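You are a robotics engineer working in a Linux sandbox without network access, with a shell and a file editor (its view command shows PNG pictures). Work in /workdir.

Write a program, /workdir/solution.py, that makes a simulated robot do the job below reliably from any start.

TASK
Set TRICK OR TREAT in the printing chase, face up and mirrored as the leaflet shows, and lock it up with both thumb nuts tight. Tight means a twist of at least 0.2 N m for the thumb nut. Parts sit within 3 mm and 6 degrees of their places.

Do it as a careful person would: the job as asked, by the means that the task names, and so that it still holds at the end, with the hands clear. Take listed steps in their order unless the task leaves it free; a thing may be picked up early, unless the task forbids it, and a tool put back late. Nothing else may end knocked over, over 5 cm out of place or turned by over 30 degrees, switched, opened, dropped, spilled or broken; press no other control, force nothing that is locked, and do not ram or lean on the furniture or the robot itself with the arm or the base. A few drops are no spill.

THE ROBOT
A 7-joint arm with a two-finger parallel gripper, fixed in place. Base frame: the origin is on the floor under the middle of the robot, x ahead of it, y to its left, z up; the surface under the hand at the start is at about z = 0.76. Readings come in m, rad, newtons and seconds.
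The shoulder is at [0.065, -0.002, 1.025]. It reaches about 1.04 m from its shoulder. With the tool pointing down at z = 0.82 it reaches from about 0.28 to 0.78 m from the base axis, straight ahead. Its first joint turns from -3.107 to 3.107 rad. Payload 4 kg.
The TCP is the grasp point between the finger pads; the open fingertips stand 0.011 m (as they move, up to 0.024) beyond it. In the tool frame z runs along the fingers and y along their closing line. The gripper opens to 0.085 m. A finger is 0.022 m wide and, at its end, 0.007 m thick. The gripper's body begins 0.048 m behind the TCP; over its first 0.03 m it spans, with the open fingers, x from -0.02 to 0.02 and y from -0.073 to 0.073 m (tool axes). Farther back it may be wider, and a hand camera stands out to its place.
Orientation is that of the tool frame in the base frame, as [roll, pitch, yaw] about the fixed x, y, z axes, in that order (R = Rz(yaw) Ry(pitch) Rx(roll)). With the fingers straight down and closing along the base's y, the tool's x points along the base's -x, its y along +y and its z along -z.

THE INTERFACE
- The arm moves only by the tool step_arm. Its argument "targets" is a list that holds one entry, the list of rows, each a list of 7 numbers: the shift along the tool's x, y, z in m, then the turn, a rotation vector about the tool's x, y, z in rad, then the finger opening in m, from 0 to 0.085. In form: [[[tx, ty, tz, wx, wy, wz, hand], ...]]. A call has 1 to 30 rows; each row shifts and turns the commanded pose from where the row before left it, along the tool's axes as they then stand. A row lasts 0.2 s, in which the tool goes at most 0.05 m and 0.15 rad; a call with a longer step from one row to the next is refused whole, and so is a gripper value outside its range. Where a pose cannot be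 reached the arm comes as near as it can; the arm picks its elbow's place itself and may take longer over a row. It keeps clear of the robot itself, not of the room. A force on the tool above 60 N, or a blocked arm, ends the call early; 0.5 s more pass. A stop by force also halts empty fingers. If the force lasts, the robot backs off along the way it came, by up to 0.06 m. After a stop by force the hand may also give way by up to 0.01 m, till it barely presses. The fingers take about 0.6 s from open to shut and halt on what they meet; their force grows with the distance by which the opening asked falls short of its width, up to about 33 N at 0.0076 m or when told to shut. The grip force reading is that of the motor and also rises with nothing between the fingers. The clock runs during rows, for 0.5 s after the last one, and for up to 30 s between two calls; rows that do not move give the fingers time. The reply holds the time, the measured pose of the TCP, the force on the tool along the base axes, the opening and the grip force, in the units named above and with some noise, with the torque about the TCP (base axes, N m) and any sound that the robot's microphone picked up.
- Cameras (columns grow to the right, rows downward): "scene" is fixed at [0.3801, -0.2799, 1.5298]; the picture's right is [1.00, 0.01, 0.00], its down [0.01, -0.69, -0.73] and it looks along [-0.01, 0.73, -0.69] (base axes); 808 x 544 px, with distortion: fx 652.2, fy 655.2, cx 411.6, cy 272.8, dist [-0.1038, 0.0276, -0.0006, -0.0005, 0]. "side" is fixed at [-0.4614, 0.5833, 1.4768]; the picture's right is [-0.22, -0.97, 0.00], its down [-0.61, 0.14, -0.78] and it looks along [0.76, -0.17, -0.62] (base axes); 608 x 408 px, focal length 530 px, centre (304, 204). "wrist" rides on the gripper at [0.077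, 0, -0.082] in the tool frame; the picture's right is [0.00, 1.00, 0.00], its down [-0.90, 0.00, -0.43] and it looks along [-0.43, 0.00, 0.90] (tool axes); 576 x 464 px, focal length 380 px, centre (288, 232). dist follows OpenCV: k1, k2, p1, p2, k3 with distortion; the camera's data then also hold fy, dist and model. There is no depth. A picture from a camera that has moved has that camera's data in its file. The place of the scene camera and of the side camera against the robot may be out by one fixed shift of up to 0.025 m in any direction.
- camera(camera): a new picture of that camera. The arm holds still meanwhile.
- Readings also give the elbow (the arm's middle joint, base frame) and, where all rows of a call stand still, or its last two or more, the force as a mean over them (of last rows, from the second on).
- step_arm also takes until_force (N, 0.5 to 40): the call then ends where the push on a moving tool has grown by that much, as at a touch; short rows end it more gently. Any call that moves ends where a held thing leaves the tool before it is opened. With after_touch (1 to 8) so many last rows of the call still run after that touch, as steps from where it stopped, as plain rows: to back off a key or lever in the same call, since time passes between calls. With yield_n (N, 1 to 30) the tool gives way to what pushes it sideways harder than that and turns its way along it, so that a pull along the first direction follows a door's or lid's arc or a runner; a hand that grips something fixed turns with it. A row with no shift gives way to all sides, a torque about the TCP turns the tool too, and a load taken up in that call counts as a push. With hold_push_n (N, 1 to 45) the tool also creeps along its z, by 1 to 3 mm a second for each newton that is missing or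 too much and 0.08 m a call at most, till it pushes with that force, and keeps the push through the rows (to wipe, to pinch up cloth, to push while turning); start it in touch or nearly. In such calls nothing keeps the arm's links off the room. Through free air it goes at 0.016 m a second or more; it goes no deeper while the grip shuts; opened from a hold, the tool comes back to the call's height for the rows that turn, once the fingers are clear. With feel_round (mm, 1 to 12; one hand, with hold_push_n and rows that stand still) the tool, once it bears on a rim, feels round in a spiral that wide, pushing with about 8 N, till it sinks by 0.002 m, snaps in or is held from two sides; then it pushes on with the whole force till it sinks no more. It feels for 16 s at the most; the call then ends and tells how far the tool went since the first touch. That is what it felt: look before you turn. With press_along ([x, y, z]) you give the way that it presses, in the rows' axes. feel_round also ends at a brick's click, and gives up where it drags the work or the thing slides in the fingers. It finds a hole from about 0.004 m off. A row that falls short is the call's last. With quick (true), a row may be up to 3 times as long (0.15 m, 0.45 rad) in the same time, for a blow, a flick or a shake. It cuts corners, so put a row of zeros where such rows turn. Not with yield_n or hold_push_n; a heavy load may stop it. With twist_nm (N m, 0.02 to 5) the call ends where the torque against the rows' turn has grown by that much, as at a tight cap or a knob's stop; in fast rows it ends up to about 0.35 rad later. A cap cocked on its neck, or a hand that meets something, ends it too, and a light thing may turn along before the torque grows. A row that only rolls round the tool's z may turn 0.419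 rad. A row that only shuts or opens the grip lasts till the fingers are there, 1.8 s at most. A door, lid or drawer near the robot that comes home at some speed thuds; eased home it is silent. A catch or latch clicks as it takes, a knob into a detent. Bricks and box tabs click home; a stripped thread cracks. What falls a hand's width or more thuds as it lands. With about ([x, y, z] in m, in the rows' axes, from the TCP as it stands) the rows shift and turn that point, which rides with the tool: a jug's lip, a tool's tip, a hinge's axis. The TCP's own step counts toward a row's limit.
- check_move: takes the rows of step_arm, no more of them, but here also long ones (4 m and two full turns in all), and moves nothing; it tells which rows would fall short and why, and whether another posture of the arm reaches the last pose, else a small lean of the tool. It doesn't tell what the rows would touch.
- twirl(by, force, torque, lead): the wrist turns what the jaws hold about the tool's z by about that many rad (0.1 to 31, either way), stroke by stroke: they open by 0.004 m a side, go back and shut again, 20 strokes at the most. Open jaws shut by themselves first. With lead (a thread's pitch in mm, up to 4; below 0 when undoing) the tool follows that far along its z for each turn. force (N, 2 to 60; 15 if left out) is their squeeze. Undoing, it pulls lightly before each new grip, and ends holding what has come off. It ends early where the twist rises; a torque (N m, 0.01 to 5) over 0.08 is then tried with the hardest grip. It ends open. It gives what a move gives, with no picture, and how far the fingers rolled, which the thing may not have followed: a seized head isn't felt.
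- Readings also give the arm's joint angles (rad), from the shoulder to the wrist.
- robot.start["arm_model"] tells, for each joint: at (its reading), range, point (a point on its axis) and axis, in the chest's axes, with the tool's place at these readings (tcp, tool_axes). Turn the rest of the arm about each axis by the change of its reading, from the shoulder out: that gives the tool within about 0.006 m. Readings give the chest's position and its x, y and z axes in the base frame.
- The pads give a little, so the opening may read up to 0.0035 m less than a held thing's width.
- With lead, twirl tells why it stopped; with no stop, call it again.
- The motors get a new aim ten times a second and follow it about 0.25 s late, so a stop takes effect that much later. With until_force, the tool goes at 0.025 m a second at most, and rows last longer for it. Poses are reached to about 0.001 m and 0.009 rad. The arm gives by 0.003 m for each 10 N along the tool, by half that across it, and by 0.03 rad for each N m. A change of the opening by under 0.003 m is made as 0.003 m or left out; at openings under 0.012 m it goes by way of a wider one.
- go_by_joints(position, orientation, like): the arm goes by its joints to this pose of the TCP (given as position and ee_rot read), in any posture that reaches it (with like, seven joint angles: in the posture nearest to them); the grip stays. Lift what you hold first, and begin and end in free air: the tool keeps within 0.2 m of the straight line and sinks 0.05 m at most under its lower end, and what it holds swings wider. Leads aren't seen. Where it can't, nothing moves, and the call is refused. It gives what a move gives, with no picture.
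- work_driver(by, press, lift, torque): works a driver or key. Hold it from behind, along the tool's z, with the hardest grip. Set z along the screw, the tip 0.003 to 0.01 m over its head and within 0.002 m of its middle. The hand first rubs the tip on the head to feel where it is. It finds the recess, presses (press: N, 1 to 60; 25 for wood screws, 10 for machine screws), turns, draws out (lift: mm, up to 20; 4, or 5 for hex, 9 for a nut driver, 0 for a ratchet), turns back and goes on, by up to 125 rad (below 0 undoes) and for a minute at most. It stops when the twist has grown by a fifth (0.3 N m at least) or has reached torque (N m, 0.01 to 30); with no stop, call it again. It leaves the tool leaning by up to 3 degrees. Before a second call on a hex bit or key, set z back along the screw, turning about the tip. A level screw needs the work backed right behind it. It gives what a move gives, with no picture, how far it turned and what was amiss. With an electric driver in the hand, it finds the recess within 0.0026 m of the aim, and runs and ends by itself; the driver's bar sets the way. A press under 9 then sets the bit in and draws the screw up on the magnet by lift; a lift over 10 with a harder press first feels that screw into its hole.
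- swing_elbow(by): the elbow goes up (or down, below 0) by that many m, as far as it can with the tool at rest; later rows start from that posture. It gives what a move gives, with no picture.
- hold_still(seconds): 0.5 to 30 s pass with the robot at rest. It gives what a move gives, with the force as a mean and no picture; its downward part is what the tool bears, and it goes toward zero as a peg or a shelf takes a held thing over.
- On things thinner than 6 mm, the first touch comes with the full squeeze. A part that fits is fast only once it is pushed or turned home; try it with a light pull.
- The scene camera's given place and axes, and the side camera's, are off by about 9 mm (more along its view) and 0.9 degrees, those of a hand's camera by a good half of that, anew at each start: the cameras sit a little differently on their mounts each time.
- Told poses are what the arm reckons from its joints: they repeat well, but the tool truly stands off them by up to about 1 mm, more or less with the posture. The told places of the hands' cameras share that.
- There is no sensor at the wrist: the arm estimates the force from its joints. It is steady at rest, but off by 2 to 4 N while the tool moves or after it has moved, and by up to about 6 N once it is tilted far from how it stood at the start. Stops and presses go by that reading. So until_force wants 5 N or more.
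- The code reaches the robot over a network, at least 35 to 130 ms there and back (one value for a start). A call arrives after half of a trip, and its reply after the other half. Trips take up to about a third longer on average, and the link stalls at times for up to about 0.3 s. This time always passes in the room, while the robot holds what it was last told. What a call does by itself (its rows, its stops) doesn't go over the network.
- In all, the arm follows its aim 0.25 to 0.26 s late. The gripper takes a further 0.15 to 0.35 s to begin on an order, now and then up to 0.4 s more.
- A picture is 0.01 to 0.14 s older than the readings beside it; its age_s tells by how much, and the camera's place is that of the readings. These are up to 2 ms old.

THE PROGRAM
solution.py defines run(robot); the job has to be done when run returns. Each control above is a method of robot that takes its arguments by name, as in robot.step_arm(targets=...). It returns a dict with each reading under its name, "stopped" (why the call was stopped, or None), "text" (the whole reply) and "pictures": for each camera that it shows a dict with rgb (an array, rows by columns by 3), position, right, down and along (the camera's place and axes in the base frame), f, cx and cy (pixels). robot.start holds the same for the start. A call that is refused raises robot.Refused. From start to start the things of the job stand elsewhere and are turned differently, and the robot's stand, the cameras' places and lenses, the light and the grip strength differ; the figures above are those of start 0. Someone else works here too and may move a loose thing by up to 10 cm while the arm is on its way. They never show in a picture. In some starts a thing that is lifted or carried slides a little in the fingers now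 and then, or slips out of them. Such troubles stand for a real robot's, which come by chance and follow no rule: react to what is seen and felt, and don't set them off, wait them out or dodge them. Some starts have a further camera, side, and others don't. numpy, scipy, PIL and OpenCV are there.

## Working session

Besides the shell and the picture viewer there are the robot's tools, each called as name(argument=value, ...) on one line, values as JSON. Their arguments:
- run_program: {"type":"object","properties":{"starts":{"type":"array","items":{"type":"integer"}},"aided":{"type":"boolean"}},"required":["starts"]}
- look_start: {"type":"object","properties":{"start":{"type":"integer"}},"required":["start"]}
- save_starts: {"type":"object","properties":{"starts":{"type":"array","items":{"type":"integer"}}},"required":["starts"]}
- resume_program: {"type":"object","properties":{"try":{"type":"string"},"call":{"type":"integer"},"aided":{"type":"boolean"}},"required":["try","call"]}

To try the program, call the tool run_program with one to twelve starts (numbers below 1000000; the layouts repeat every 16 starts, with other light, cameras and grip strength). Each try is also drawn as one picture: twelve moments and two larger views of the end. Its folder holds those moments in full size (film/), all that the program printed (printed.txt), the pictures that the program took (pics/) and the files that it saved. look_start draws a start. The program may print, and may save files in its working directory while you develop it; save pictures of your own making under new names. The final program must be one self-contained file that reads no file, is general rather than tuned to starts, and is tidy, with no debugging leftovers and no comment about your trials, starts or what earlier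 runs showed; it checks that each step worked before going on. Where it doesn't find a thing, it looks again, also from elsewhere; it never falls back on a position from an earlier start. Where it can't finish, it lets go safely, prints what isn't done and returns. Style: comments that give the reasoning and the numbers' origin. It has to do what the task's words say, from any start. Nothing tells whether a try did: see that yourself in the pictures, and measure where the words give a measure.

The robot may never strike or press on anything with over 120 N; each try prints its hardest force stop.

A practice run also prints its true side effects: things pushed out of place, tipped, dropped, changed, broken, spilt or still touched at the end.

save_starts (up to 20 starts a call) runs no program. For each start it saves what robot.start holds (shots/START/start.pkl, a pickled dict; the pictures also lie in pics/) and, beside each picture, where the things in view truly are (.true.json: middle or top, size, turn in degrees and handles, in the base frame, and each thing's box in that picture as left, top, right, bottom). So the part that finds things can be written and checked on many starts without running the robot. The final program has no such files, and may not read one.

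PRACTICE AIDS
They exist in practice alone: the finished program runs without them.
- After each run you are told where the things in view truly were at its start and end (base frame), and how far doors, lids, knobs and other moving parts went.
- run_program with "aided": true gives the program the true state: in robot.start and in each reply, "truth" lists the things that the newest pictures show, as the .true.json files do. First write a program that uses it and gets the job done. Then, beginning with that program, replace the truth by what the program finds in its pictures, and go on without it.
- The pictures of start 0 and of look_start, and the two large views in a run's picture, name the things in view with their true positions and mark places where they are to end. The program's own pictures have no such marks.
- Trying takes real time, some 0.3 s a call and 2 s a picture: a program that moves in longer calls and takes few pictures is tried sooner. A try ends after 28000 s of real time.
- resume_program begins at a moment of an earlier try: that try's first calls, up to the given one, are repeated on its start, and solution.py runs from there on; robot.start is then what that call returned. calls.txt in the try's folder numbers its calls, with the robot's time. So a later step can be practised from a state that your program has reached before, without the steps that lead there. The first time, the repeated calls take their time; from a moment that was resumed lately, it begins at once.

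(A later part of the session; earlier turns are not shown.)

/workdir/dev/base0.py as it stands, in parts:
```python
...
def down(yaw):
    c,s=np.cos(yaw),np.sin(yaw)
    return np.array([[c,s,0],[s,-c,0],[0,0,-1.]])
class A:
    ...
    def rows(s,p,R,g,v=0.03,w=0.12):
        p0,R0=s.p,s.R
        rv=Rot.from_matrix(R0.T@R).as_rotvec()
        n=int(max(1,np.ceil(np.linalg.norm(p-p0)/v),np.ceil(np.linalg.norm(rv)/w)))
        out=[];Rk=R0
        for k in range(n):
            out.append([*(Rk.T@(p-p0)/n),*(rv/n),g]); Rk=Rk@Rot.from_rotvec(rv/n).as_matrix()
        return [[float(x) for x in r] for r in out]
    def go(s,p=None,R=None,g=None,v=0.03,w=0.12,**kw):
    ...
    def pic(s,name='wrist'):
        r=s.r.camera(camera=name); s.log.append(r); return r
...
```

View /workdir/view/a.png

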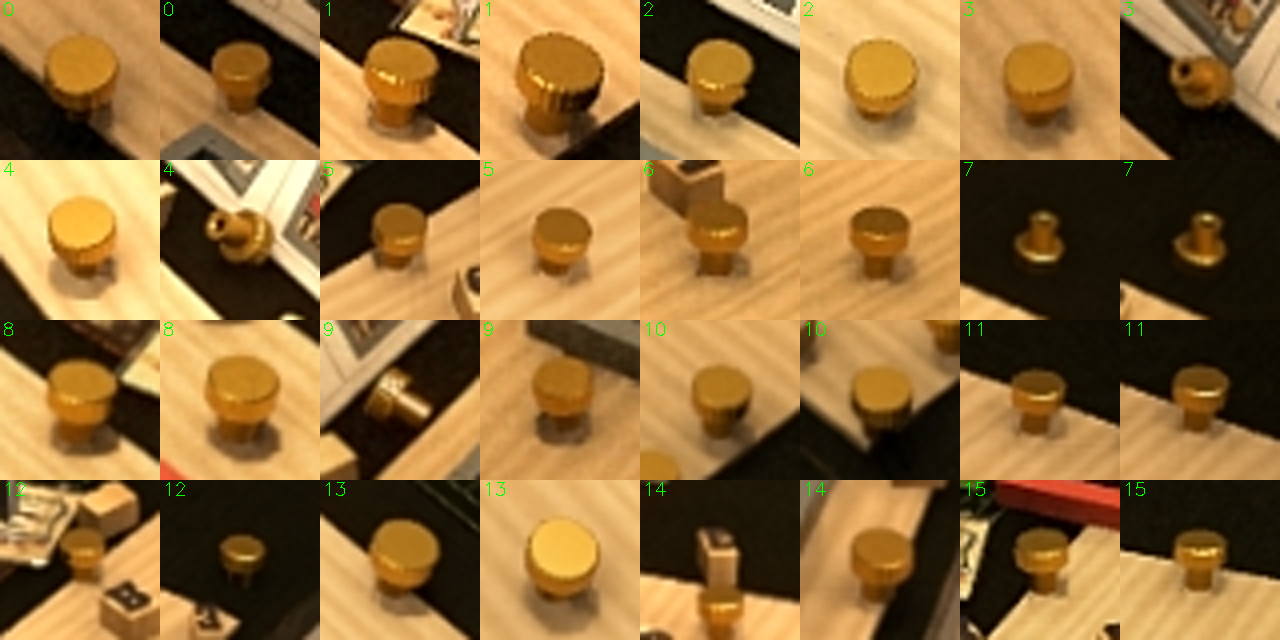

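```bash
cd /workdir; python3 - <<'E'
import pickle
for s in range(16):
    d=pickle.load(open(f'shots/{s}/start.pkl','rb')); print(s,d['position'],d['joint angles'],d['chest position'])
E
cat dev/base0.py > solution.py; cat >> solution.py <<'E'
def run(robot):
    a=A(robot)
    rng=np.random.default_rng(0)
    def show(tag,p,R):
        print(tag,'err',np.round((a.p-p)*1e3,1),np.round(np.degrees(Rot.from_matrix(a.R@R.T).as_rotvec()),2),'t',a.last['time'],'F',a.last['ft_force'],a.last['joint angles'])
    def raw(rows,**kw):
        a.last=robot.step_arm(targets=[rows],**kw)
    R=down(np.radians(135)); p=np.array([0.342,0.452,0.86])
    print(robot.check_move(targets=[a.rows(p,R,0.085)])['text'])
    print(robot.check_move(targets=[a.rows(p+[0.3,0.3,0],R,0.085,v=0.2)]))
    a.go(p,R); show('first',p,R)
    for i in range(4):
        raw([[0,0,0,0,0,0,0.085]]); show('zero',p,R)
    a.last=robot.hold_still(seconds=2); show('hold',p,R)
    for i in range(4):
        a.go(p,R); show('corr',p,R)
    for k in range(4):
        q=p+rng.uniform(-0.05,0.05,3)*[1,1,0.2]
        a.go(q,R); show('far',q,R)
        raw([[0,0,0,0,0,0,0.085]]*3); show('zero',q,R)
        for i in range(3):
            a.go(q,R); show('corr',q,R)
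    for d in (0.0003,0.0003,0.0003,0.0003,-0.0003,-0.0003,-0.0003,-0.0003):
        q=a.p; raw([[0,d,0,0,0,0,0.085]]); print('step y',d,np.round(a.R.T@(a.p-q)*1e3,2))
    for d in (0.001,0.001,0.001,-0.001,-0.001,-0.001):
        q=a.p; raw([[d,0,0,0,0,0,0.085]]); print('step x',d,np.round(a.R.T@(a.p-q)*1e3,2))
    for k in range(3):
      for d in (0.005,-0.005):
        q=a.p; raw([[0,0,d,0,0,0,0.085]]*4); print('step z',4*d,np.round(a.R.T@(a.p-q)*1e3,2))
    for k in range(3):
      for d in (0.005,-0.005):
        q=a.p; raw([[0,0,d,0,0,0,0.085]]*4,until_force=8); print('step z uf',4*d,np.round(a.R.T@(a.p-q)*1e3,2),a.last['time'])
    a.go([0.46,0.32,0.83],R)
    for g in (0.085,0.07,0.055,0.04,0.03,0.02,0.012,0.0):
        raw([[0,0,0,0,0,0,g]]); print(g,a.last['grip_width'],a.last['grip_force'],a.last['time'])
        r=a.pic(); r['reading']=a.last
    a.g=0.085
    for yaw in (180,90,0,-60):
        a.go([0.30,0.12,1.15],down(np.radians(yaw)),g=0.085 if yaw!=0 else 0.03); print(a.last['joint angles'])
        r=a.pic('scene'); r['reading']=a.last
        r=a.pic('side'); r['reading']=a.last
    pickle.dump(a.log,open('explore2.pkl','wb'))
E
```

```text
0 [0.2266, 0.3998, 1.0885] [1.138, 0.291, -0.049, 1.375, 0.014, 1.475, 1.957] [-0.0001, 0.0001, 1.0249]
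1 [-0.0134, 0.4596, 1.0122] [1.669, 0.405, -0.084, 1.459, 0.035, 1.279, 1.386] [-0.0, -0.0002, 1.0249]
2 [0.0504, 0.4336, 1.0803] [1.595, 0.293, 0.007, 1.4, -0.002, 1.45, 1.553] [0.0, -0.0001, 1.0248]
3 [0.0531, 0.3725, 1.0934] [1.566, 0.145, -0.023, 1.548, 0.002, 1.449, 1.553] [-0.0001, -0.0, 1.0248]
4 [0.4819, 0.2516, 1.0781] [0.307, 0.464, -0.393, 1.187, 0.173, 1.52, 2.471] [0.0, -0.0002, 1.0248]
5 [0.3614, -0.2523, 1.028] [-0.503, 0.225, 0.244, 1.665, -0.051, 1.26, -2.384] [0.0002, 0.0001, 1.0249]
6 [0.0846, 0.3663, 1.0868] [1.496, 0.134, -0.003, 1.583, 0.0, 1.424, 1.642] [-0.0001, 0.0, 1.0247]
7 [0.4537, 0.1065, 1.114] [-0.386, 0.353, -0.955, 1.36, 0.286, 1.573, 2.602] [0.0002, -0.0001, 1.0247]
8 [0.2302, 0.4318, 1.0282] [1.178, 0.389, -0.019, 1.426, 0.007, 1.326, 1.944] [0.0, 0.0001, 1.0249]
9 [0.4234, 0.1806, 1.0662] [0.019, 0.283, -0.588, 1.511, 0.157, 1.393, 2.524] [0.0, -0.0001, 1.0248]
10 [-0.0506, 0.4567, 1.0365] [1.642, 0.412, -0.25, 1.382, 0.099, 1.36, 1.251] [-0.0002, -0.0001, 1.025]
11 [0.4591, -0.0289, 1.0639] [2.147, -0.771, 1.388, 1.576, 0.763, 1.691, 2.428] [-0.0, 0.0, 1.0247]
12 [0.4628, 0.2481, 1.0445] [0.319, 0.428, -0.361, 1.346, 0.15, 1.395, 2.464] [0.0, -0.0002, 1.0246]
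13 [0.1836, 0.3284, 1.1026] [1.206, 0.091, -0.002, 1.581, 0.0, 1.47, 1.934] [-0.0001, 0.0001, 1.0247]
14 [0.18, 0.3302, 1.0931] [1.216, 0.094, -0.002, 1.607, 0.0, 1.44, 1.923] [-0.0001, -0.0, 1.0246]
15 [0.4533, 0.2999, 1.0467] [0.55, 0.459, -0.164, 1.265, 0.073, 1.421, 2.435] [0.0, -0.0001, 1.0247]
```

run_program(starts=[0])

```text
start 0: the program ran to its end; ended at 86 s after 87 calls; force stops 0; side effects: none; picture: runs/004_start0/film.png
truly, at the start (base frame, m): spacing bar middle [0.571, 0.183, 0.773], turned 46.0 degrees; spacing bar middle [0.669, 0.326, 0.772], turned 88.0 degrees; wood letter block middle [0.421, 0.57, 0.775], turned -168.0 degrees; wood letter block middle [0.146, 0.544, 0.778], turned -103.0 degrees; wood letter block middle [0.232, 0.574, 0.778], turned 101.0 degrees; wood letter block middle [0.51, 0.377, 0.778], turned 65.0 degrees; wood letter block middle [0.293, 0.371, 0.778], turned -144.0 degrees; pumpkin block middle [0.523, 0.224, 0.778], turned 164.0 degrees; wood letter block middle [0.088, 0.554, 0.776], turned 128.0 degrees; wood letter block middle [0.223, 0.511, 0.778], turned 50.0 degrees; bat block middle [0.498, 0.469, 0.778], turned 62.0 degrees; wood letter block middle [0.074, 0.758, 0.772], turned -63.0 degrees; wood letter block middle [0.273, 0.673, 0.778], turned -8.0 degrees; wood letter block middle [0.607, 0.256, 0.778], turned 21.0 degrees; wood letter block middle [0.2, 0.444, 0.777], turned -72.0 degrees; wood letter block middle [0.556, 0.352, 0.778], turned 143.0 degrees
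truly, at the end (base frame, m): spacing bar middle [0.571, 0.183, 0.773], turned 46.0 degrees; spacing bar middle [0.669, 0.326, 0.772], turned 88.0 degrees; wood letter block middle [0.421, 0.57, 0.775], turned -168.0 degrees; wood letter block middle [0.146, 0.544, 0.778], turned -103.0 degrees; wood letter block middle [0.232, 0.574, 0.778], turned 101.0 degrees; wood letter block middle [0.51, 0.377, 0.778], turned 65.0 degrees; wood letter block middle [0.293, 0.371, 0.778], turned -144.0 degrees; pumpkin block middle [0.523, 0.224, 0.778], turned 164.0 degrees; wood letter block middle [0.088, 0.554, 0.776], turned 128.0 degrees; wood letter block middle [0.223, 0.511, 0.778], turned 50.0 degrees; bat block middle [0.498, 0.469, 0.778], turned 62.0 degrees; wood letter block middle [0.074, 0.758, 0.772], turned -63.0 degrees; wood letter block middle [0.273, 0.673, 0.778], turned -8.0 degrees; wood letter block middle [0.607, 0.256, 0.778], turned 21.0 degrees; wood letter block middle [0.2, 0.444, 0.777], turned -72.0 degrees; wood letter block middle [0.556, 0.352, 0.778], turned 143.0 degrees
 F [1.0, 0.9, 1.8] g 0.0853 0.0 None []
corr err [-0.   0.4  0.2] [ 0.06 -0.06  0.22] t 29.7 F [1.0, 0.9, 1.8] [1.042, 0.82, 0.127, 1.258, -0.106, 1.068, 1.456]
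go [0.3855 0.4836 0.8501] err mm [-0.11  0.41  0.05] deg [-0.09 -0.    0.3 ] t 30.5 F [1.0, 0.2, 1.8] g 0.0853 0.0 None []
corr err [-0.1  0.4  0. ] [ 0.06 -0.06 -0.3 ] t 30.5 F [1.0, 0.2, 1.8] [1.044, 0.82, 0.131, 1.26, -0.108, 1.068, 1.449]
go [0.3855 0.4836 0.8501] err mm [-0.21 -0.59  0.35] deg [ 0.21 -0.29 -0.1 ] t 31.3 F [0.1, -0.9, 1.5] g 0.0853 0.1 None []
corr err [-0.2 -0.6  0.3] [-0.35 -0.06  0.1 ] t 31.3 F [0.1, -0.9, 1.5] [1.044, 0.822, 0.129, 1.255, -0.103, 1.075, 1.452]
step y 0.0003 [0.21 0.5  0.2 ]
step y 0.0003 [-0.07  0.07 -0.1 ]
step y 0.0003 [-0.21  0.36  0.5 ]
step y 0.0003 [ 0.21 -0.07 -0.3 ]
step y -0.0003 [0. 0. 0.]
step y -0.0003 [0. 0. 0.]
step y -0.0003 [0. 0. 0.]
step y -0.0003 [0. 0. 0.]
step x 0.001 [ 0.78 -0.92  0.2 ]
step x 0.001 [ 1.34 -0.07 -0.4 ]
step x 0.001 [-0.14  0.    0.3 ]
step x -0.001 [-0.  -0.  -0.1]
step x -0.001 [-1.27  0.28 -0.1 ]
step x -0.001 [-1.56  0.14  0.  ]
step z 0.02 [ 0.56 -0.42 21.3 ]
step z -0.02 [ -0.42   0.46 -21.3 ]
step z 0.02 [ 0.42 -0.28 21.5 ]
step z -0.02 [  0.22   0.25 -21.2 ]
step z 0.02 [-0.36 -0.21 20.9 ]
step z -0.02 [  0.15   0.32 -20.9 ]
step z uf 0.02 [-1.00e-02 -4.20e-01  2.09e+01] 52.9
step z uf -0.02 [  0.15   0.46 -21.3 ] 54.3
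step z uf 0.02 [ 0.06 -0.21 20.9 ] 55.7
step z uf -0.02 [ -0.41  -0.39 -20.  ] 57.1
step z uf 0.02 [-0.22 -0.07 20.3 ] 58.7
step z uf -0.02 [  0.57   0.04 -20.7 ] 60.1
go [0.46 0.32 0.83] err mm [ 0.2 -0.2  0.3] deg [ 0.09 -0.11  0.01] t 62.1 F [1.6, -0.8, 1.4] g 0.0853 0.1 None []
0.085 0.0853 0.0 63.0
0.07 0.0704 0.0 64.3
0.055 0.0552 0.1 65.7
0.04 0.0403 0.0 67.0
0.03 0.0304 0.0 68.2
0.02 0.0205 0.0 69.4
0.012 0.0124 0.0 70.7
0.0 0.0 24.6 71.9
go [0.3  0.12 1.15] err mm [ 0.3 -1.   0.3] deg [-0.44 -0.34 -0.09] t 75.4 F [1.4, 0.5, 0.6] g 0.0849 0.1 None []
[0.487, -0.115, 0.033, 1.632, 0.0, 1.618, 2.688]
go [0.3  0.12 1.15] err mm [ 0.5  0.2 -0.6] deg [ 0.44 -0.17  0.1 ] t 79.1 F [0.4, 0.0, 2.1] g 0.0849 0.1 None []
[0.36, -0.099, -0.086, 1.62, -0.009, 1.628, 1.124]
go [0.3  0.12 1.15] err mm [ 0.2  0.1 -0.2] deg [-0.21 -0.17 -0.  ] t 82.8 F [-0.1, 0.8, 1.7] g 0.0301 0.0 None []
[0.232, -0.101, -0.195, 1.62, -0.017, 1.627, -0.428]
go [0.3  0.12 1.15] err mm [ 0.2  0.3 -0.5] deg [ 0.32 -0.11 -0.01] t 85.5 F [0.7, -0.1, 2.0] g 0.0853 0.1 None []
[0.14, -0.11, -0.269, 1.625, -0.031, 1.616, -1.457]
```

```bash
cd /workdir; grep -v '^go' runs/004_start0/printed.txt | head -45 | cut -c1-420; python3 - <<'E'
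import pickle,cv2,numpy as np
L=pickle.load(open('runs/004_start0/explore2.pkl','rb'))
ims=[r['pictures']['wrist']['rgb'][:,:,::-1] for r in L[:8]]
g=lambda im:(255*(im/255.)**0.6).astype(np.uint8)
cv2.imwrite('view/a.png',g(np.vstack([np.hstack([ims[0],ims[3],ims[4]]),np.hstack([ims[5],ims[6],ims[7]])])))
S=[list(r['pictures'].values())[0]['rgb'][:,:,::-1] for r in L[8:]]
cv2.imwrite('view/b.png',g(np.vstack([np.hstack([cv2.resize(S[i][0:330,150:500],(400,377)) for i in (0,2,4,6)]),np.hstack([cv2.resize(S[i][0:220,300:533],(400,377)) for i in (1,3,5,7)])])))
E
```

```text
every row is in reach
{'stopped': None, 'text': 'would fall short: row 4, 5, 6, 7 (row 4: joint 4 at its end (1 is at the shoulder); short by 0.039 m and 0.052 rad; no clear posture reaches the last pose from here)', 'would fall short': 'row 4, 5, 6, 7 (row 4: joint 4 at its end (1 is at the shoulder); short by 0.039 m and 0.052 rad; no clear posture reaches the last pose from here)', 'pictures': {}}
first err [ 0.6 -0.6 -1.3] [-0.19 -0.06  0.1 ] t 2.9 F [-0.2, 0.1, 2.4] [1.082, 0.705, 0.122, 1.464, -0.091, 0.979, 1.419]
zero err [ 0.4 -0.4 -0.5] [-0.1  -0.14  0.1 ] t 3.7 F [0.0, -0.3, 2.8] [1.084, 0.703, 0.122, 1.466, -0.091, 0.977, 1.419]
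zero err [ 0.4 -0.4 -0.6] [-0.1  -0.14  0.1 ] t 4.5 F [0.0, -0.2, 2.7] [1.084, 0.703, 0.122, 1.466, -0.091, 0.977, 1.419]
zero err [ 0.4 -0.4 -0.6] [-0.1  -0.14  0.1 ] t 5.3 F [0.0, -0.3, 2.7] [1.084, 0.703, 0.122, 1.466, -0.091, 0.977, 1.419]
zero err [ 0.4 -0.4 -0.6] [-0.1  -0.14  0.1 ] t 6.1 F [0.0, -0.3, 2.7] [1.084, 0.703, 0.122, 1.466, -0.091, 0.977, 1.419]
hold err [ 0.4 -0.4 -0.6] [-0.1  -0.14  0.1 ] t 8.8 F [0.1, -0.3, 2.8] [1.084, 0.703, 0.122, 1.466, -0.091, 0.977, 1.419]
corr err [-0.6  0.7  0.5] [-0.1  -0.14  0.1 ] t 9.6 F [0.1, 0.5, 2.1] [1.086, 0.703, 0.122, 1.463, -0.091, 0.981, 1.415]
corr err [ 0.1 -0.5  0.6] [ 0.23  0.18 -0.07] t 10.4 F [-0.9, -0.2, 1.3] [1.077, 0.702, 0.117, 1.468, -0.098, 0.977, 1.422]
corr err [ 0.3  0.3 -1. ] [ 0.15  0.1  -0.07] t 11.2 F [0.3, -0.6, 2.2] [1.077, 0.705, 0.117, 1.464, -0.098, 0.977, 1.421]
corr err [ 0.4 -0.4  0.9] [-0.23  0.23 -0.18] t 12.0 F [-0.1, 0.0, 2.0] [1.079, 0.705, 0.119, 1.459, -0.093, 0.988, 1.417]
far err [-0.7  0.2 -0.5] [ 0.19 -0.19 -0.13] t 12.9 F [1.2, 0.5, 1.3] [1.049, 0.691, 0.138, 1.531, -0.108, 0.922, 1.477]
zero err [-0.4  0.2 -0.4] [ 0.1  -0.27 -0.13] t 14.1 F [0.5, 0.1, 1.1] [1.051, 0.691, 0.138, 1.529, -0.106, 0.923, 1.475]
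corr err [ 0.1  0.4 -0.1] [0.19 0.14 0.39] t 14.9 F [0.9, 1.1, 2.7] [1.042, 0.693, 0.131, 1.522, -0.11, 0.932, 1.489]
corr err [ 0.3 -0.9 -0.2] [-0.31 -0.34 -0.18] t 15.8 F [-0.3, 2.2, 2.0] [1.052, 0.695, 0.141, 1.522, -0.103, 0.934, 1.47]
corr err [-0.3  0.4  0.8] [ 0.1   0.15 -0.13] t 16.6 F [0.4, 0.0, 1.9] [1.044, 0.691, 0.133, 1.522, -0.11, 0.935, 1.48]
far err [-0.7  0.7 -0.2] [0.02 0.06 0.16] t 18.0 F [1.2, -0.5, 0.1] [1.19, 0.7, 0.124, 1.44, -0.096, 1.005, 1.314]
zero err [-0.4  0.5 -0.5] [0.02 0.06 0.16] t 19.2 F [1.0, -0.9, 0.2] [1.19, 0.7, 0.124, 1.44, -0.096, 1.005, 1.314]
corr err [-0.5 -0.9 -0.3] [0.02 0.06 0.16] t 20.1 F [1.1, -1.4, 0.6] [1.19, 0.698, 0.124, 1.443, -0.096, 1.004, 1.316]
corr err [0.7 0.2 0.2] [ 0.02 -0.02 -0.3 ] t 20.9 F [0.0, -1.1, 1.5] [1.189, 0.702, 0.126, 1.436, -0.096, 1.011, 1.309]
corr err [-0.4  0.5  0. ] [ 0.02 -0.02  0.22] t 21.7 F [-1.0, 0.2, 1.9] [1.19, 0.7, 0.122, 1.438, -0.094, 1.009, 1.314]
far err [-0.7 -0.4 -0.4] [0.02 0.15 0.22] t 22.9 F [0.4, 0.1, 2.1] [1.089, 0.754, 0.136, 1.361, -0.112, 1.037, 1.426]
zero err [-0.4 -0.7 -0.2] [ 0.02 -0.02  0.22] t 24.1 F [0.5, 0.2, 2.1] [1.091, 0.752, 0.138, 1.363, -0.11, 1.035, 1.426]
corr err [ 0.8  0.3 -0.3] [-0.02  0.02 -0.3 ] t 25.0 F [-0.4, -0.5, 2.4] [1.091, 0.756, 0.14, 1.356, -0.112, 1.038, 1.419]
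corr err [-0.8  0.2  0.9] [-0.06  0.06  0.22] t 25.8 F [0.6, -1.2, 1.6] [1.093, 0.752, 0.136, 1.36, -0.108, 1.038, 1.422]
corr err [ 0.6  0.4 -0.1] [ 0.06  0.1  -0.3 ] t 26.6 F [0.2, -1.8, 1.9] [1.091, 0.754, 0.138, 1.358, -0.112, 1.037, 1.417]
far err [-0.2 -0.7  0. ] [-0.02  0.02  0.22] t 27.6 F [1.5, 1.3, 2.5] [1.04, 0.819, 0.127, 1.262, -0.106, 1.068, 1.459]
zero err [-0.2 -0.7  0. ] [ 0.06 -0.06  0.22] t 28.8 F [1.1, 1.2, 1.8] [1.042, 0.819, 0.129, 1.264, -0.106, 1.065, 1.457]
corr err [-0.   0.4  0.2] [ 0.06 -0.06  0.22] t 29.7 F [1.0, 0.9, 1.8] [1.042, 0.82, 0.127, 1.258, -0.106, 1.068, 1.456]
corr err [-0.1  0.4  0. ] [ 0.06 -0.06 -0.3 ] t 30.5 F [1.0, 0.2, 1.8] [1.044, 0.82, 0.131, 1.26, -0.108, 1.068, 1.449]
corr err [-0.2 -0.6  0.3] [-0.35 -0.06  0.1 ] t 31.3 F [0.1, -0.9, 1.5] [1.044, 0.822, 0.129, 1.255, -0.103, 1.075, 1.452]
step y 0.0003 [0.21 0.5  0.2 ]
step y 0.0003 [-0.07  0.07 -0.1 ]
step y 0.0003 [-0.21  0.36  0.5 ]
step y 0.0003 [ 0.21 -0.07 -0.3 ]
step y -0.0003 [0. 0. 0.]
step y -0.0003 [0. 0. 0.]
step y -0.0003 [0. 0. 0.]
step y -0.0003 [0. 0. 0.]
step x 0.001 [ 0.78 -0.92  0.2 ]
step x 0.001 [ 1.34 -0.07 -0.4 ]
step x 0.001 [-0.14  0.    0.3 ]
step x -0.001 [-0.  -0.  -0.1]
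step x -0.001 [-1.27  0.28 -0.1 ]
```

View /workdir/view/a.png

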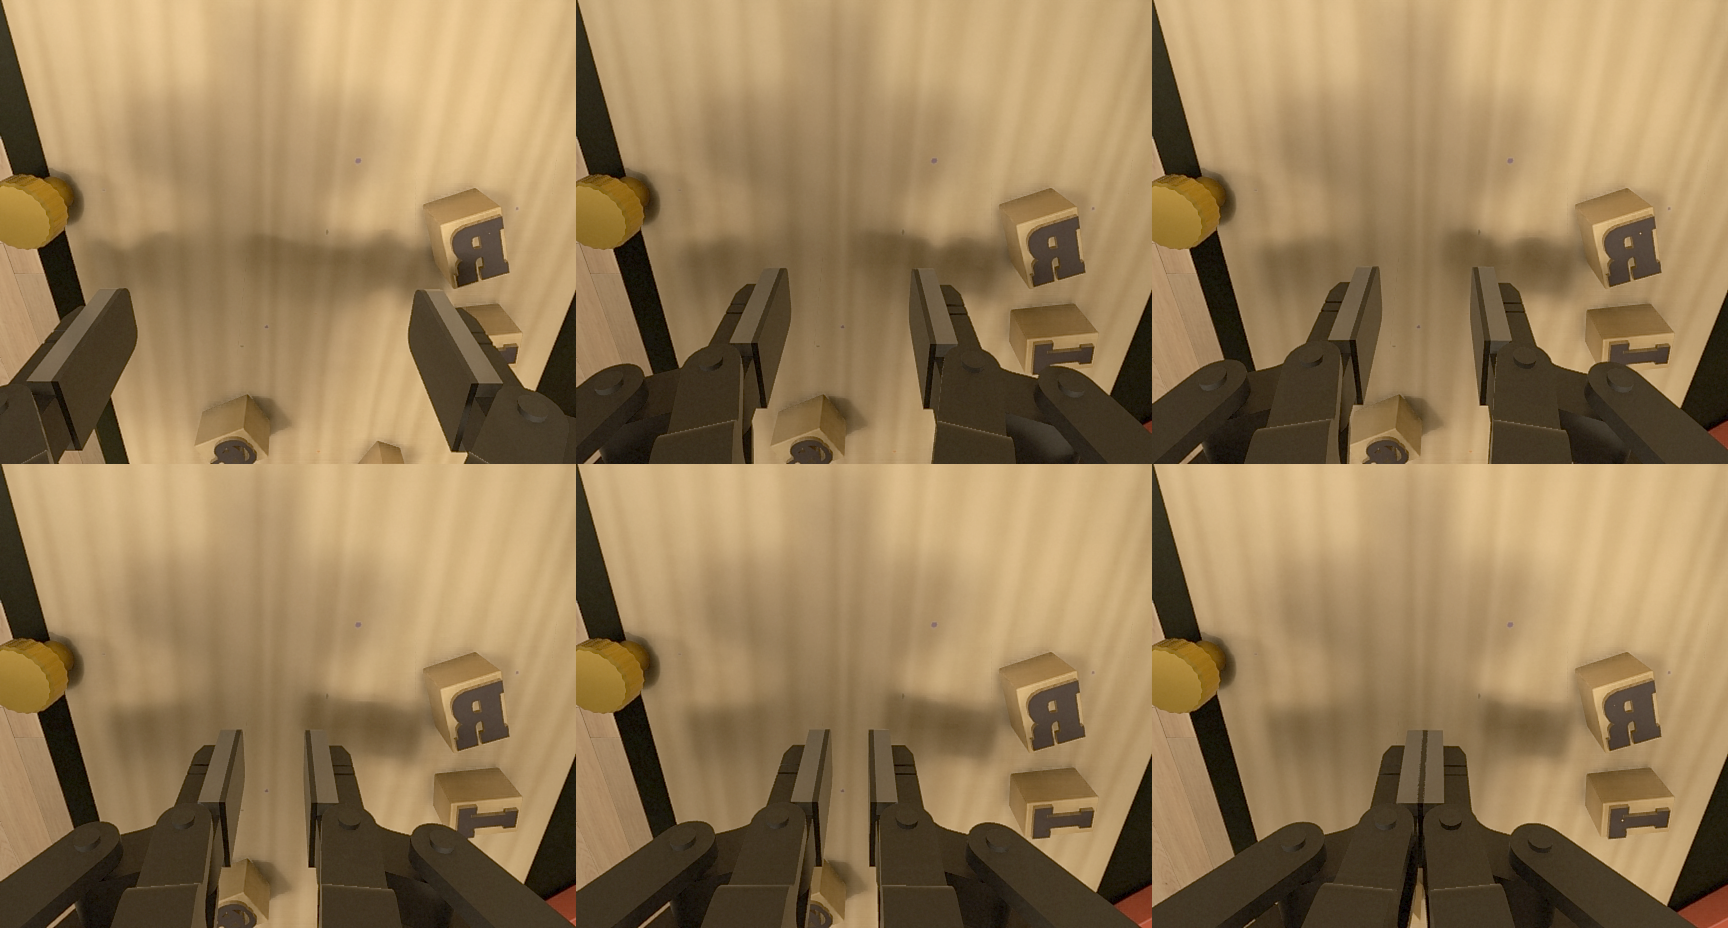

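View /workdir/view/b.png

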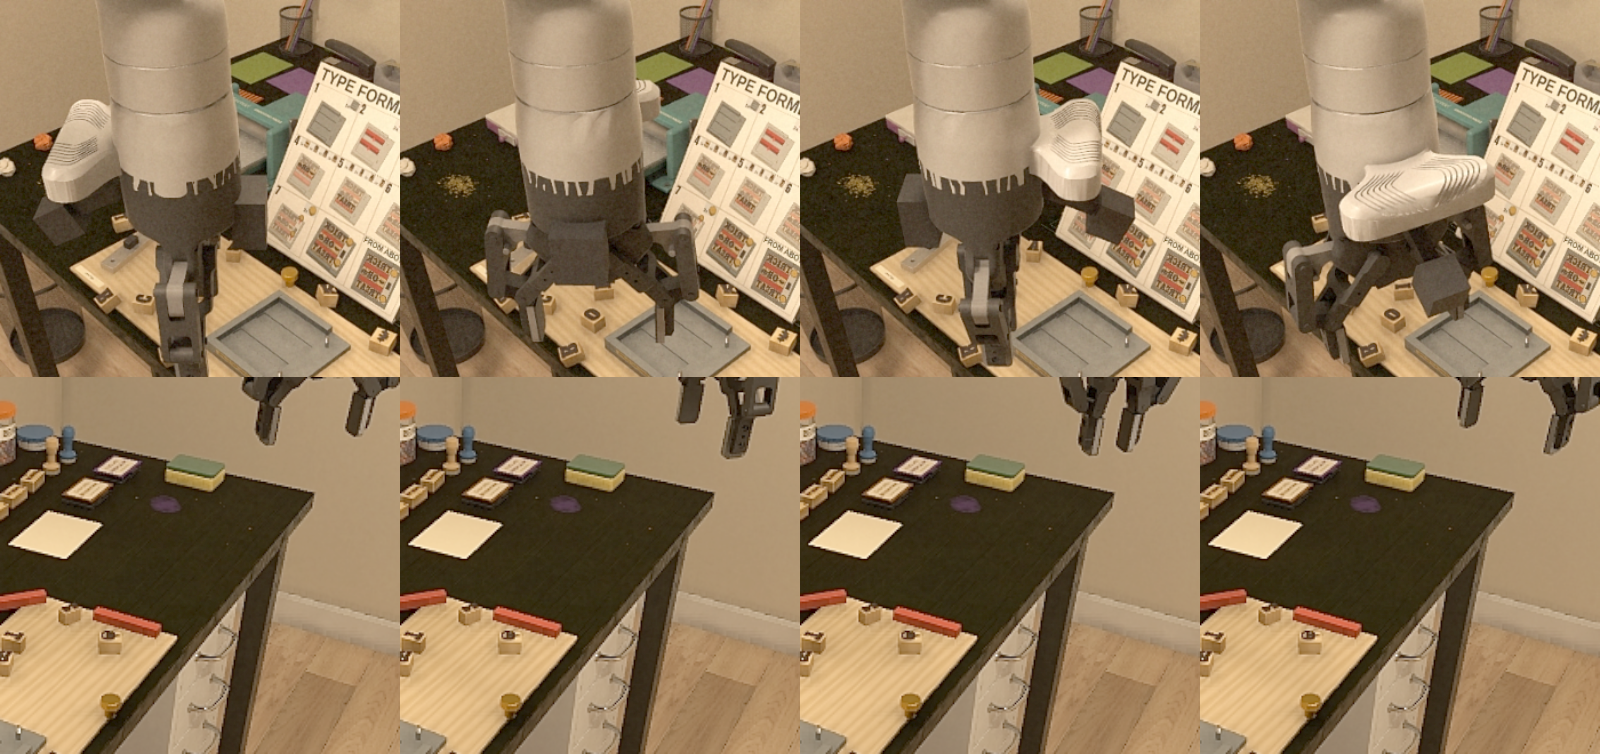

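```bash
cd /workdir; python3 - <<'E'
import pickle,numpy as np
from scipy.spatial.transform import Rotation as Rot
for s in range(0,16,3):
    d=pickle.load(open(f'shots/{s}/start.pkl','rb')); c=d['pictures']['wrist']
    R=Rot.from_euler('xyz',d['ee_rot']).as_matrix()
    print(s,np.round(R.T@(c['position']-d['position']),4),np.round(R.T@c['right'],4),np.round(R.T@c['along'],4),c['cx'],c['cy'],list(c))
E
cat > dev/base1.py <<'E'
import numpy as np, cv2, pickle, time
from scipy.spatial.transform import Rotation as Rot
def Rof(r): return Rot.from_euler('xyz',r['ee_rot']).as_matrix()
CAMP=np.array([0.077,0,-0.082]); CAMR=np.array([[0,1,0],[-0.9028,0,-0.4301],[-0.4301,0,0.9028]]).T
def down(yaw):
    c,s=np.cos(yaw),np.sin(yaw)
    return np.array([[c,s,0],[s,-c,0],[0,0,-1.]])
def tool(yaw,pitch=0): return down(np.radians(yaw))@Rot.from_euler('y',pitch,degrees=True).as_matrix()
class A:
    def __init__(s,robot):
        s.r=robot; s.last=robot.start; s.g=0.085; s.log=[]; s.sync()
    def sync(s): s.pc,s.Rc=s.p,s.R
    @property
    def p(s): return np.array(s.last['position'])
    @property
    def R(s): return Rof(s.last)
    def rows(s,p,R,g,v=0.03,w=0.12):
        p0,R0=s.pc,s.Rc
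        rv=Rot.from_matrix(R0.T@R).as_rotvec()
        n=int(max(1,np.ceil(np.linalg.norm(p-p0)/v),np.ceil(np.linalg.norm(rv)/w)))
        out=[];Rk=R0
        for k in range(n):
            out.append([*(Rk.T@(p-p0)/n),*(rv/n),g]); Rk=Rk@Rot.from_rotvec(rv/n).as_matrix()
        return [[float(x) for x in r] for r in out]
    def go(s,p=None,R=None,g=None,v=0.03,w=0.12,still=1,quiet=False,**kw):
        p=s.pc if p is None else np.array(p,float); R=s.Rc if R is None else R
        if g is not None: s.g=g
        rows=s.rows(p,R,s.g,v,w)+[[0,0,0,0,0,0,s.g]]*still
        for i in range(0,len(rows),30):
            s.last=s.r.step_arm(targets=[rows[i:i+30]],**kw)
            if s.last['stopped']: break
        s.pc,s.Rc=p,R
        e=np.linalg.norm(s.p-p)
        if not quiet or e>0.002: print('go',np.round(p,4),'err',np.round((s.p-p)*1e3,1),np.round(np.degrees(Rot.from_matrix(s.R@R.T).as_rotvec()),2),'t',s.last['time'],'F',s.last['ft_force'],'g',s.last['grip_width'],s.last['grip_force'],s.last['stopped'])
        if s.last['stopped'] or e>0.003: s.sync()
        return s.last
    def pic(s,name='wrist',tag=None):
        r=s.r.camera(camera=name); r['reading']=s.last; r['tag']=tag; s.log.append(r); return r
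    def look(s,tgt,R,dist,tag=None,dv=0.):
        s.go(np.array(tgt)-R@CAMR@np.array([0,dv,1])*dist-R@CAMP,R,quiet=True)
        return s.pic(tag=tag)
E
cat dev/base1.py > solution.py; cat >> solution.py <<'E'
def run(robot):
    a=A(robot)
    C=[0.342,0.452,0.775]
    for yaw,pitch,d in [(180,0,.22),(135,0,.19),(135,25,.2),(135,-25,.2),(90,0,.24),(45,0,.2),(45,25,.2),(0,0,.24),(-45,0,.19),(-45,25,.2),(-45,-25,.2),(-90,0,.22)]:
        a.look(C,tool(yaw,pitch),d,'chase',dv=-0.1)
    T=robot.start['truth']
    T=T['things'] if isinstance(T,dict) else T
    items=[(i,t['centre']) for i,t in enumerate(T)]+[('lock',[0.09,0.70,0.775]),('nut',[0.378,0.261,0.78])]
    items.sort(key=lambda x:np.arctan2(x[1][1],x[1][0]))
    for i,c in items:
        r=np.degrees(np.arctan2(c[1],c[0]))
        near=i in (2,10,12)
        far=np.hypot(c[0],c[1])>0.7
        a.go(a.pc+[0,0,0.04],quiet=True)
        d=0.2 if i in (0,1,'lock') else 0.155
        for dy,pitch in ((0,25),(60,10),(-60,10)):
            a.look(np.array(c)+[0,0,0.005],tool(r+dy,pitch+(10 if near or far else 0)),d+(0.02 if near else 0),i,dv=-0.1)
        if i in ('lock','nut'):
            for dy,pitch in ((80,-35),(-80,-35),(0,70)):
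                if pitch==70 and i=='lock': continue
                a.go(a.pc+[0,0,0.06],quiet=True)
                if pitch==70: a.look(np.array(c),tool(r+100,-45),0.17,i,dv=-0.1)
                else: a.look(np.array(c),tool(r+dy,pitch),d+0.01,i,dv=-0.1)
    pickle.dump((a.log,T),open('explore3.pkl','wb'))
E
```

```text
0 [ 0.0771 -0.0002 -0.0811] [-2.0e-04  1.0e+00 -2.7e-03] [-0.4301  0.0025  0.9028] 288.0 232.0 ['position', 'right', 'down', 'along', 'f', 'cx', 'cy', 'age_s', 'rgb']
3 [ 0.0772 -0.0005 -0.081 ] [-2.0e-04  1.0e+00  1.7e-03] [-0.429  -0.0017  0.9033] 288.0 232.0 ['position', 'right', 'down', 'along', 'f', 'cx', 'cy', 'age_s', 'rgb']
6 [ 0.0768 -0.     -0.0812] [-2.0e-04  1.0e+00 -1.7e-03] [-0.4294  0.0015  0.9032] 288.0 232.0 ['position', 'right', 'down', 'along', 'f', 'cx', 'cy', 'age_s', 'rgb']
9 [ 0.0755  0.0002 -0.0785] [-4.e-04  1.e+00  2.e-04] [-4.318e-01 -3.000e-04  9.020e-01] 288.0 232.0 ['position', 'right', 'down', 'along', 'f', 'cx', 'cy', 'age_s', 'rgb']
12 [ 0.0766 -0.0006 -0.0812] [ 0.0026  1.     -0.0015] [-0.4296  0.0024  0.903 ] 288.0 232.0 ['position', 'right', 'down', 'along', 'f', 'cx', 'cy', 'age_s', 'rgb']
15 [ 0.0771 -0.0005 -0.081 ] [8.e-04 1.e+00 3.e-04] [-4.308e-01  1.000e-04  9.025e-01] 288.0 232.0 ['position', 'right', 'down', 'along', 'f', 'cx', 'cy', 'age_s', 'rgb']
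```

run_program(starts=[0], aided=true)

```text
start 0: the program ran to its end; ended at 248 s after 165 calls; force stops 0; side effects: none; picture: runs/005_start0/film.png
truly, at the start (base frame, m): spacing bar middle [0.571, 0.183, 0.773], turned 46.0 degrees; spacing bar middle [0.669, 0.326, 0.772], turned 88.0 degrees; wood letter block middle [0.421, 0.57, 0.775], turned -168.0 degrees; wood letter block middle [0.146, 0.544, 0.778], turned -103.0 degrees; wood letter block middle [0.232, 0.574, 0.778], turned 101.0 degrees; wood letter block middle [0.51, 0.377, 0.778], turned 65.0 degrees; wood letter block middle [0.293, 0.371, 0.778], turned -144.0 degrees; pumpkin block middle [0.523, 0.224, 0.778], turned 164.0 degrees; wood letter block middle [0.088, 0.554, 0.776], turned 128.0 degrees; wood letter block middle [0.223, 0.511, 0.778], turned 50.0 degrees; bat block middle [0.498, 0.469, 0.778], turned 62.0 degrees; wood letter block middle [0.074, 0.758, 0.772], turned -63.0 degrees; wood letter block middle [0.273, 0.673, 0.778], turned -8.0 degrees; wood letter block middle [0.607, 0.256, 0.778], turned 21.0 degrees; wood letter block middle [0.2, 0.444, 0.777], turned -72.0 degrees; wood letter block middle [0.556, 0.352, 0.778], turned 143.0 degrees
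truly, at the end (base frame, m): spacing bar middle [0.571, 0.183, 0.773], turned 46.0 degrees; spacing bar middle [0.669, 0.326, 0.772], turned 88.0 degrees; wood letter block middle [0.421, 0.57, 0.775], turned -168.0 degrees; wood letter block middle [0.146, 0.544, 0.778], turned -103.0 degrees; wood letter block middle [0.232, 0.574, 0.778], turned 101.0 degrees; wood letter block middle [0.51, 0.377, 0.778], turned 65.0 degrees; wood letter block middle [0.293, 0.371, 0.778], turned -144.0 degrees; pumpkin block middle [0.523, 0.224, 0.778], turned 164.0 degrees; wood letter block middle [0.088, 0.554, 0.776], turned 128.0 degrees; wood letter block middle [0.223, 0.511, 0.778], turned 50.0 degrees; bat block middle [0.498, 0.469, 0.778], turned 62.0 degrees; wood letter block middle [0.074, 0.758, 0.772], turned -63.0 degrees; wood letter block middle [0.273, 0.673, 0.778], turned -8.0 degrees; wood letter block middle [0.607, 0.256, 0.778], turned 21.0 degrees; wood letter block middle [0.2, 0.444, 0.777], turned -72.0 degrees; wood letter block middle [0.556, 0.352, 0.778], turned 143.0 degrees
.399  0.8303] err [147.6 114.6  27.3] [ -2.51   2.73 -28.6 ] t 169.2 F [0.2, 0.0, 2.3] g 0.0853 0.0 None
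go [0.165  0.4405 0.8414] err [ 49.2 -23.1   0. ] [-1.1000e-01  2.0000e-02  1.0666e+02] t 174.5 F [-0.8, 0.8, 1.9] g 0.0853 0.0 None
go [0.2033 0.4658 0.8313] err [  9.2 -40.5  42.3] [-12.9    0.05  38.55] t 176.9 F [-0.3, 0.2, 3.3] g 0.0853 0.0 None
go [0.188  0.5071 0.8424] err [17.3 -7.2 -0.3] [-0.05 -0.38 36.57] t 184.7 F [1.5, 0.1, 1.4] g 0.0853 0.1 None
go [0.2053 0.4999 0.8821] err [ -0.6   0.1 -12.1] [0.08 0.08 0.14] t 185.8 F [0.3, 0.4, 1.3] g 0.0853 0.0 None
go [0.2284 0.6668 0.8555] err [23.  -9.4 -1. ] [ 0.04  0.35 37.81] t 194.2 F [1.0, -0.6, 1.0] g 0.0853 0.1 None
go [0.2514 0.6574 0.8945] err [  0.   -0.1 -19.5] [-0.08  0.08 -0.  ] t 195.4 F [0.2, -0.9, 3.5] g 0.0853 0.2 None
go [0.2135 0.5282 0.8313] err [ 37.2 126.5  42.6] [ -4.46   3.12 -21.72] t 196.2 F [-0.1, 0.5, 2.8] g 0.0853 0.1 None
go [0.1972 0.5691 0.8424] err [17.  -6.6 -0.4] [-0.1  -0.27 36.2 ] t 203.6 F [1.3, -0.2, 1.5] g 0.0853 0.0 None
go [0.2142 0.5625 0.882 ] err [  0.2   0.2 -34.6] [0.08 0.08 0.08] t 204.5 F [2.2, 0.9, 1.0] g 0.0853 0.0 None
go [0.1332 0.4963 0.8313] err [79.9 65.1 15.7] [-13.05   7.34 -30.06] t 205.4 F [1.7, 1.3, 1.3] g 0.0853 0.1 None
go [0.112  0.5349 0.8424] err [20.8 -4.7  0. ] [ 0.45 -0.07 42.49] t 212.8 F [1.2, 0.9, 2.1] g 0.0853 0.0 None
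go [0.1328 0.5302 0.8824] err [ 0.7 -0.6 -8.6] [ 0.   -0.    0.06] t 213.9 F [0.6, 0.7, 0.5] g 0.0853 0.1 None
go [0.0803 0.5053 0.8293] err [52.5 24.3 43. ] [-13.78   5.37 -22.8 ] t 214.7 F [0.2, -0.5, 0.8] g 0.0853 0.0 None
go [0.0552 0.5414 0.8404] err [23.3 -4.   0.6] [ 0.08 -0.21 46.33] t 221.8 F [-0.5, -0.3, 1.2] g 0.0853 0.1 None
go [0.0785 0.5374 0.881 ] err [  0.    0.2 -29. ] [0. 0. 0.] t 222.8 F [1.2, 1.1, 1.2] g 0.0853 0.1 None
go [0.0483 0.6826 0.8776] err [33.1 -3.9 -0.5] [ 0.29  0.16 52.32] t 230.3 F [0.7, 0.2, 2.7] g 0.0853 0.0 None
go [0.0306 0.7185 0.8738] err [ 24.4 -20.8  28.6] [ 25.04  13.38 -37.31] t 234.9 F [-0.1, 0.9, 1.1] g 0.0853 0.1 None
go [0.055  0.6977 0.9624] err [ -0.2  -1.6 -48.7] [ 0.21 -0.01 -0.04] t 236.4 F [0.6, 1.3, 0.8] g 0.0853 0.0 None
go [0.1522 0.7029 0.8738] err [-96.4  -7.8  38.9] [ 21.19 -26.54 117.86] t 237.5 F [0.3, 0.0, 1.1] g 0.0853 0.1 None
go [0.0558 0.6951 0.9527] err [  0.6  -1.3 -28.8] [ 0.26 -0.11  0.15] t 238.8 F [1.0, 1.1, 2.3] g 0.0853 0.0 None
go [0.0331 0.7394 0.8294] err [32.9 -3.3 -0.6] [ 0.12 -0.22 51.63] t 248.3 F [0.4, 1.8, 2.8] g 0.0853 0.1 None
```

```bash
cd /workdir; python3 - <<'E'
import pickle,cv2,numpy as np
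L,T=pickle.load(open('runs/005_start0/explore3.pkl','rb'))
for k,r in enumerate(L): 
    if k%3==0 or k<13: print(k,r['tag'],np.round(r['reading']['joint angles'],2),r['reading'].get("joints allow a turn about the tool's z of"))
ims=[cv2.resize(r['pictures']['wrist']['rgb'][:,:,::-1],(172,139),interpolation=cv2.INTER_AREA) for r in L]
for k,im in enumerate(ims): cv2.putText(im,f"{k}:{L[k]['tag']}",(2,14),0,.5,(0,255,0),1)
while len(ims)%9: ims.append(ims[0]*0)
cv2.imwrite('view/a.png',np.vstack([np.hstack(ims[i:i+9]) for i in range(0,len(ims),9)]))
E
```

```text
0 chase [ 0.99  0.66 -0.02  1.4   0.02  1.08  2.12] [5.934, -1.571]
1 chase [ 1.09  0.68  0.18  1.46 -0.13  1.01  1.48] [5.236, -2.443]
2 chase [ 0.61  0.72 -0.08  1.52 -0.45  1.01  1.95] [5.411, -2.269]
3 chase [1.47 0.86 0.36 1.22 0.13 1.28 1.1 ] [4.887, -2.269]
4 chase [ 1.24  0.65  0.4   1.38 -0.26  1.16  0.76] [4.363, -3.142]
5 chase [ 1.35  0.7   0.58  1.49 -0.42  1.08  0.11] [3.665, -4.014]
6 chase [ 1.62  0.49  0.67  2.12 -0.71  0.26  0.36] [2.967, -4.538]
7 chase [ 1.53  0.8   1.02  1.4  -0.69  1.31 -0.48] [2.793, -4.712]
8 chase [ 1.61  0.93  1.14  1.46 -0.86  1.3  -1.18] [2.094, -5.585]
9 chase [ 1.82  1.16  1.29  1.21 -0.65  1.44 -1.53] [1.745, -5.411]
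10 chase [ 1.21  0.86  0.94  1.54 -1.08  1.42 -0.79] [2.269, -5.411]
11 chase [ 1.63  0.96  1.29  1.44 -0.92  1.42 -1.91] [1.222, -6.283]
12 0 [ 0.61  0.44  0.34  2.1  -0.6   0.23  0.54] [4.189, -4.189]
15 13 [ 0.57  0.62  0.16  1.92 -0.36  0.19  0.29] [4.189, -4.189]
18 7 [ 0.51  0.49  0.06  2.21 -0.04  0.   -0.03] [5.934, -4.538]
21 1 [ 0.54  0.64  0.04  1.84  0.39  0.05 -0.45] [4.363, -4.363]
24 15 [ 0.48  0.64 -0.23  1.89  0.76  0.25 -0.78] [4.014, -4.189]
27 nut [ 1.39  0.46  0.84  2.53  1.08 -0.35 -1.21] [4.189, -4.538]
30 nut [ 1.8   1.37  1.62  1.68  2.36 -1.4  -1.26] [2.094, -4.887]
33 5 [ 1.4   0.82  1.05  2.    1.69 -0.66 -1.97] [1.047, -6.109]
36 10 [ 1.65  1.57  1.86  2.02  1.15 -1.55 -2.06] [1.222, -5.411]
39 6 [ 1.9   1.59  2.1   2.47  1.52 -1.86 -1.75] [0.175, -4.712]
42 2 [ 1.78  1.68  1.96  1.91  1.07 -1.64 -2.21] [1.047, -5.585]
45 14 [ 1.89  1.5   1.92  1.72  1.51 -1.58 -2.66] [0.349, -5.76]
48 9 [ 1.9   1.48  2.06  1.97  1.63 -2.04 -1.25] [1.745, -1.396]
51 12 [ 1.56  0.74  0.39  1.78  1.87 -0.18 -2.09] [1.047, -6.109]
54 4 [ 1.9   1.16  1.36  1.24  1.99 -1.18 -3.04] [0.0, -6.283]
57 3 [ 1.92  0.96  1.09  1.49  2.25 -1.05 -3.06] [0.0, -6.283]
60 8 [ 2.01  0.73  0.87  1.66  2.49 -0.88 -3.05] [0.0, -6.283]
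63 lock [ 1.79  0.67  0.33  1.81  2.21 -0.14 -2.4 ] [0.873, -6.109]
66 lock [ 1.71  1.31  0.98  0.04  2.44 -1.87 -2.64] [0.349, -5.585]
69 11 [ 1.45  1.14  0.27  0.71  2.54 -1.23 -1.79] [1.396, -4.887]
```

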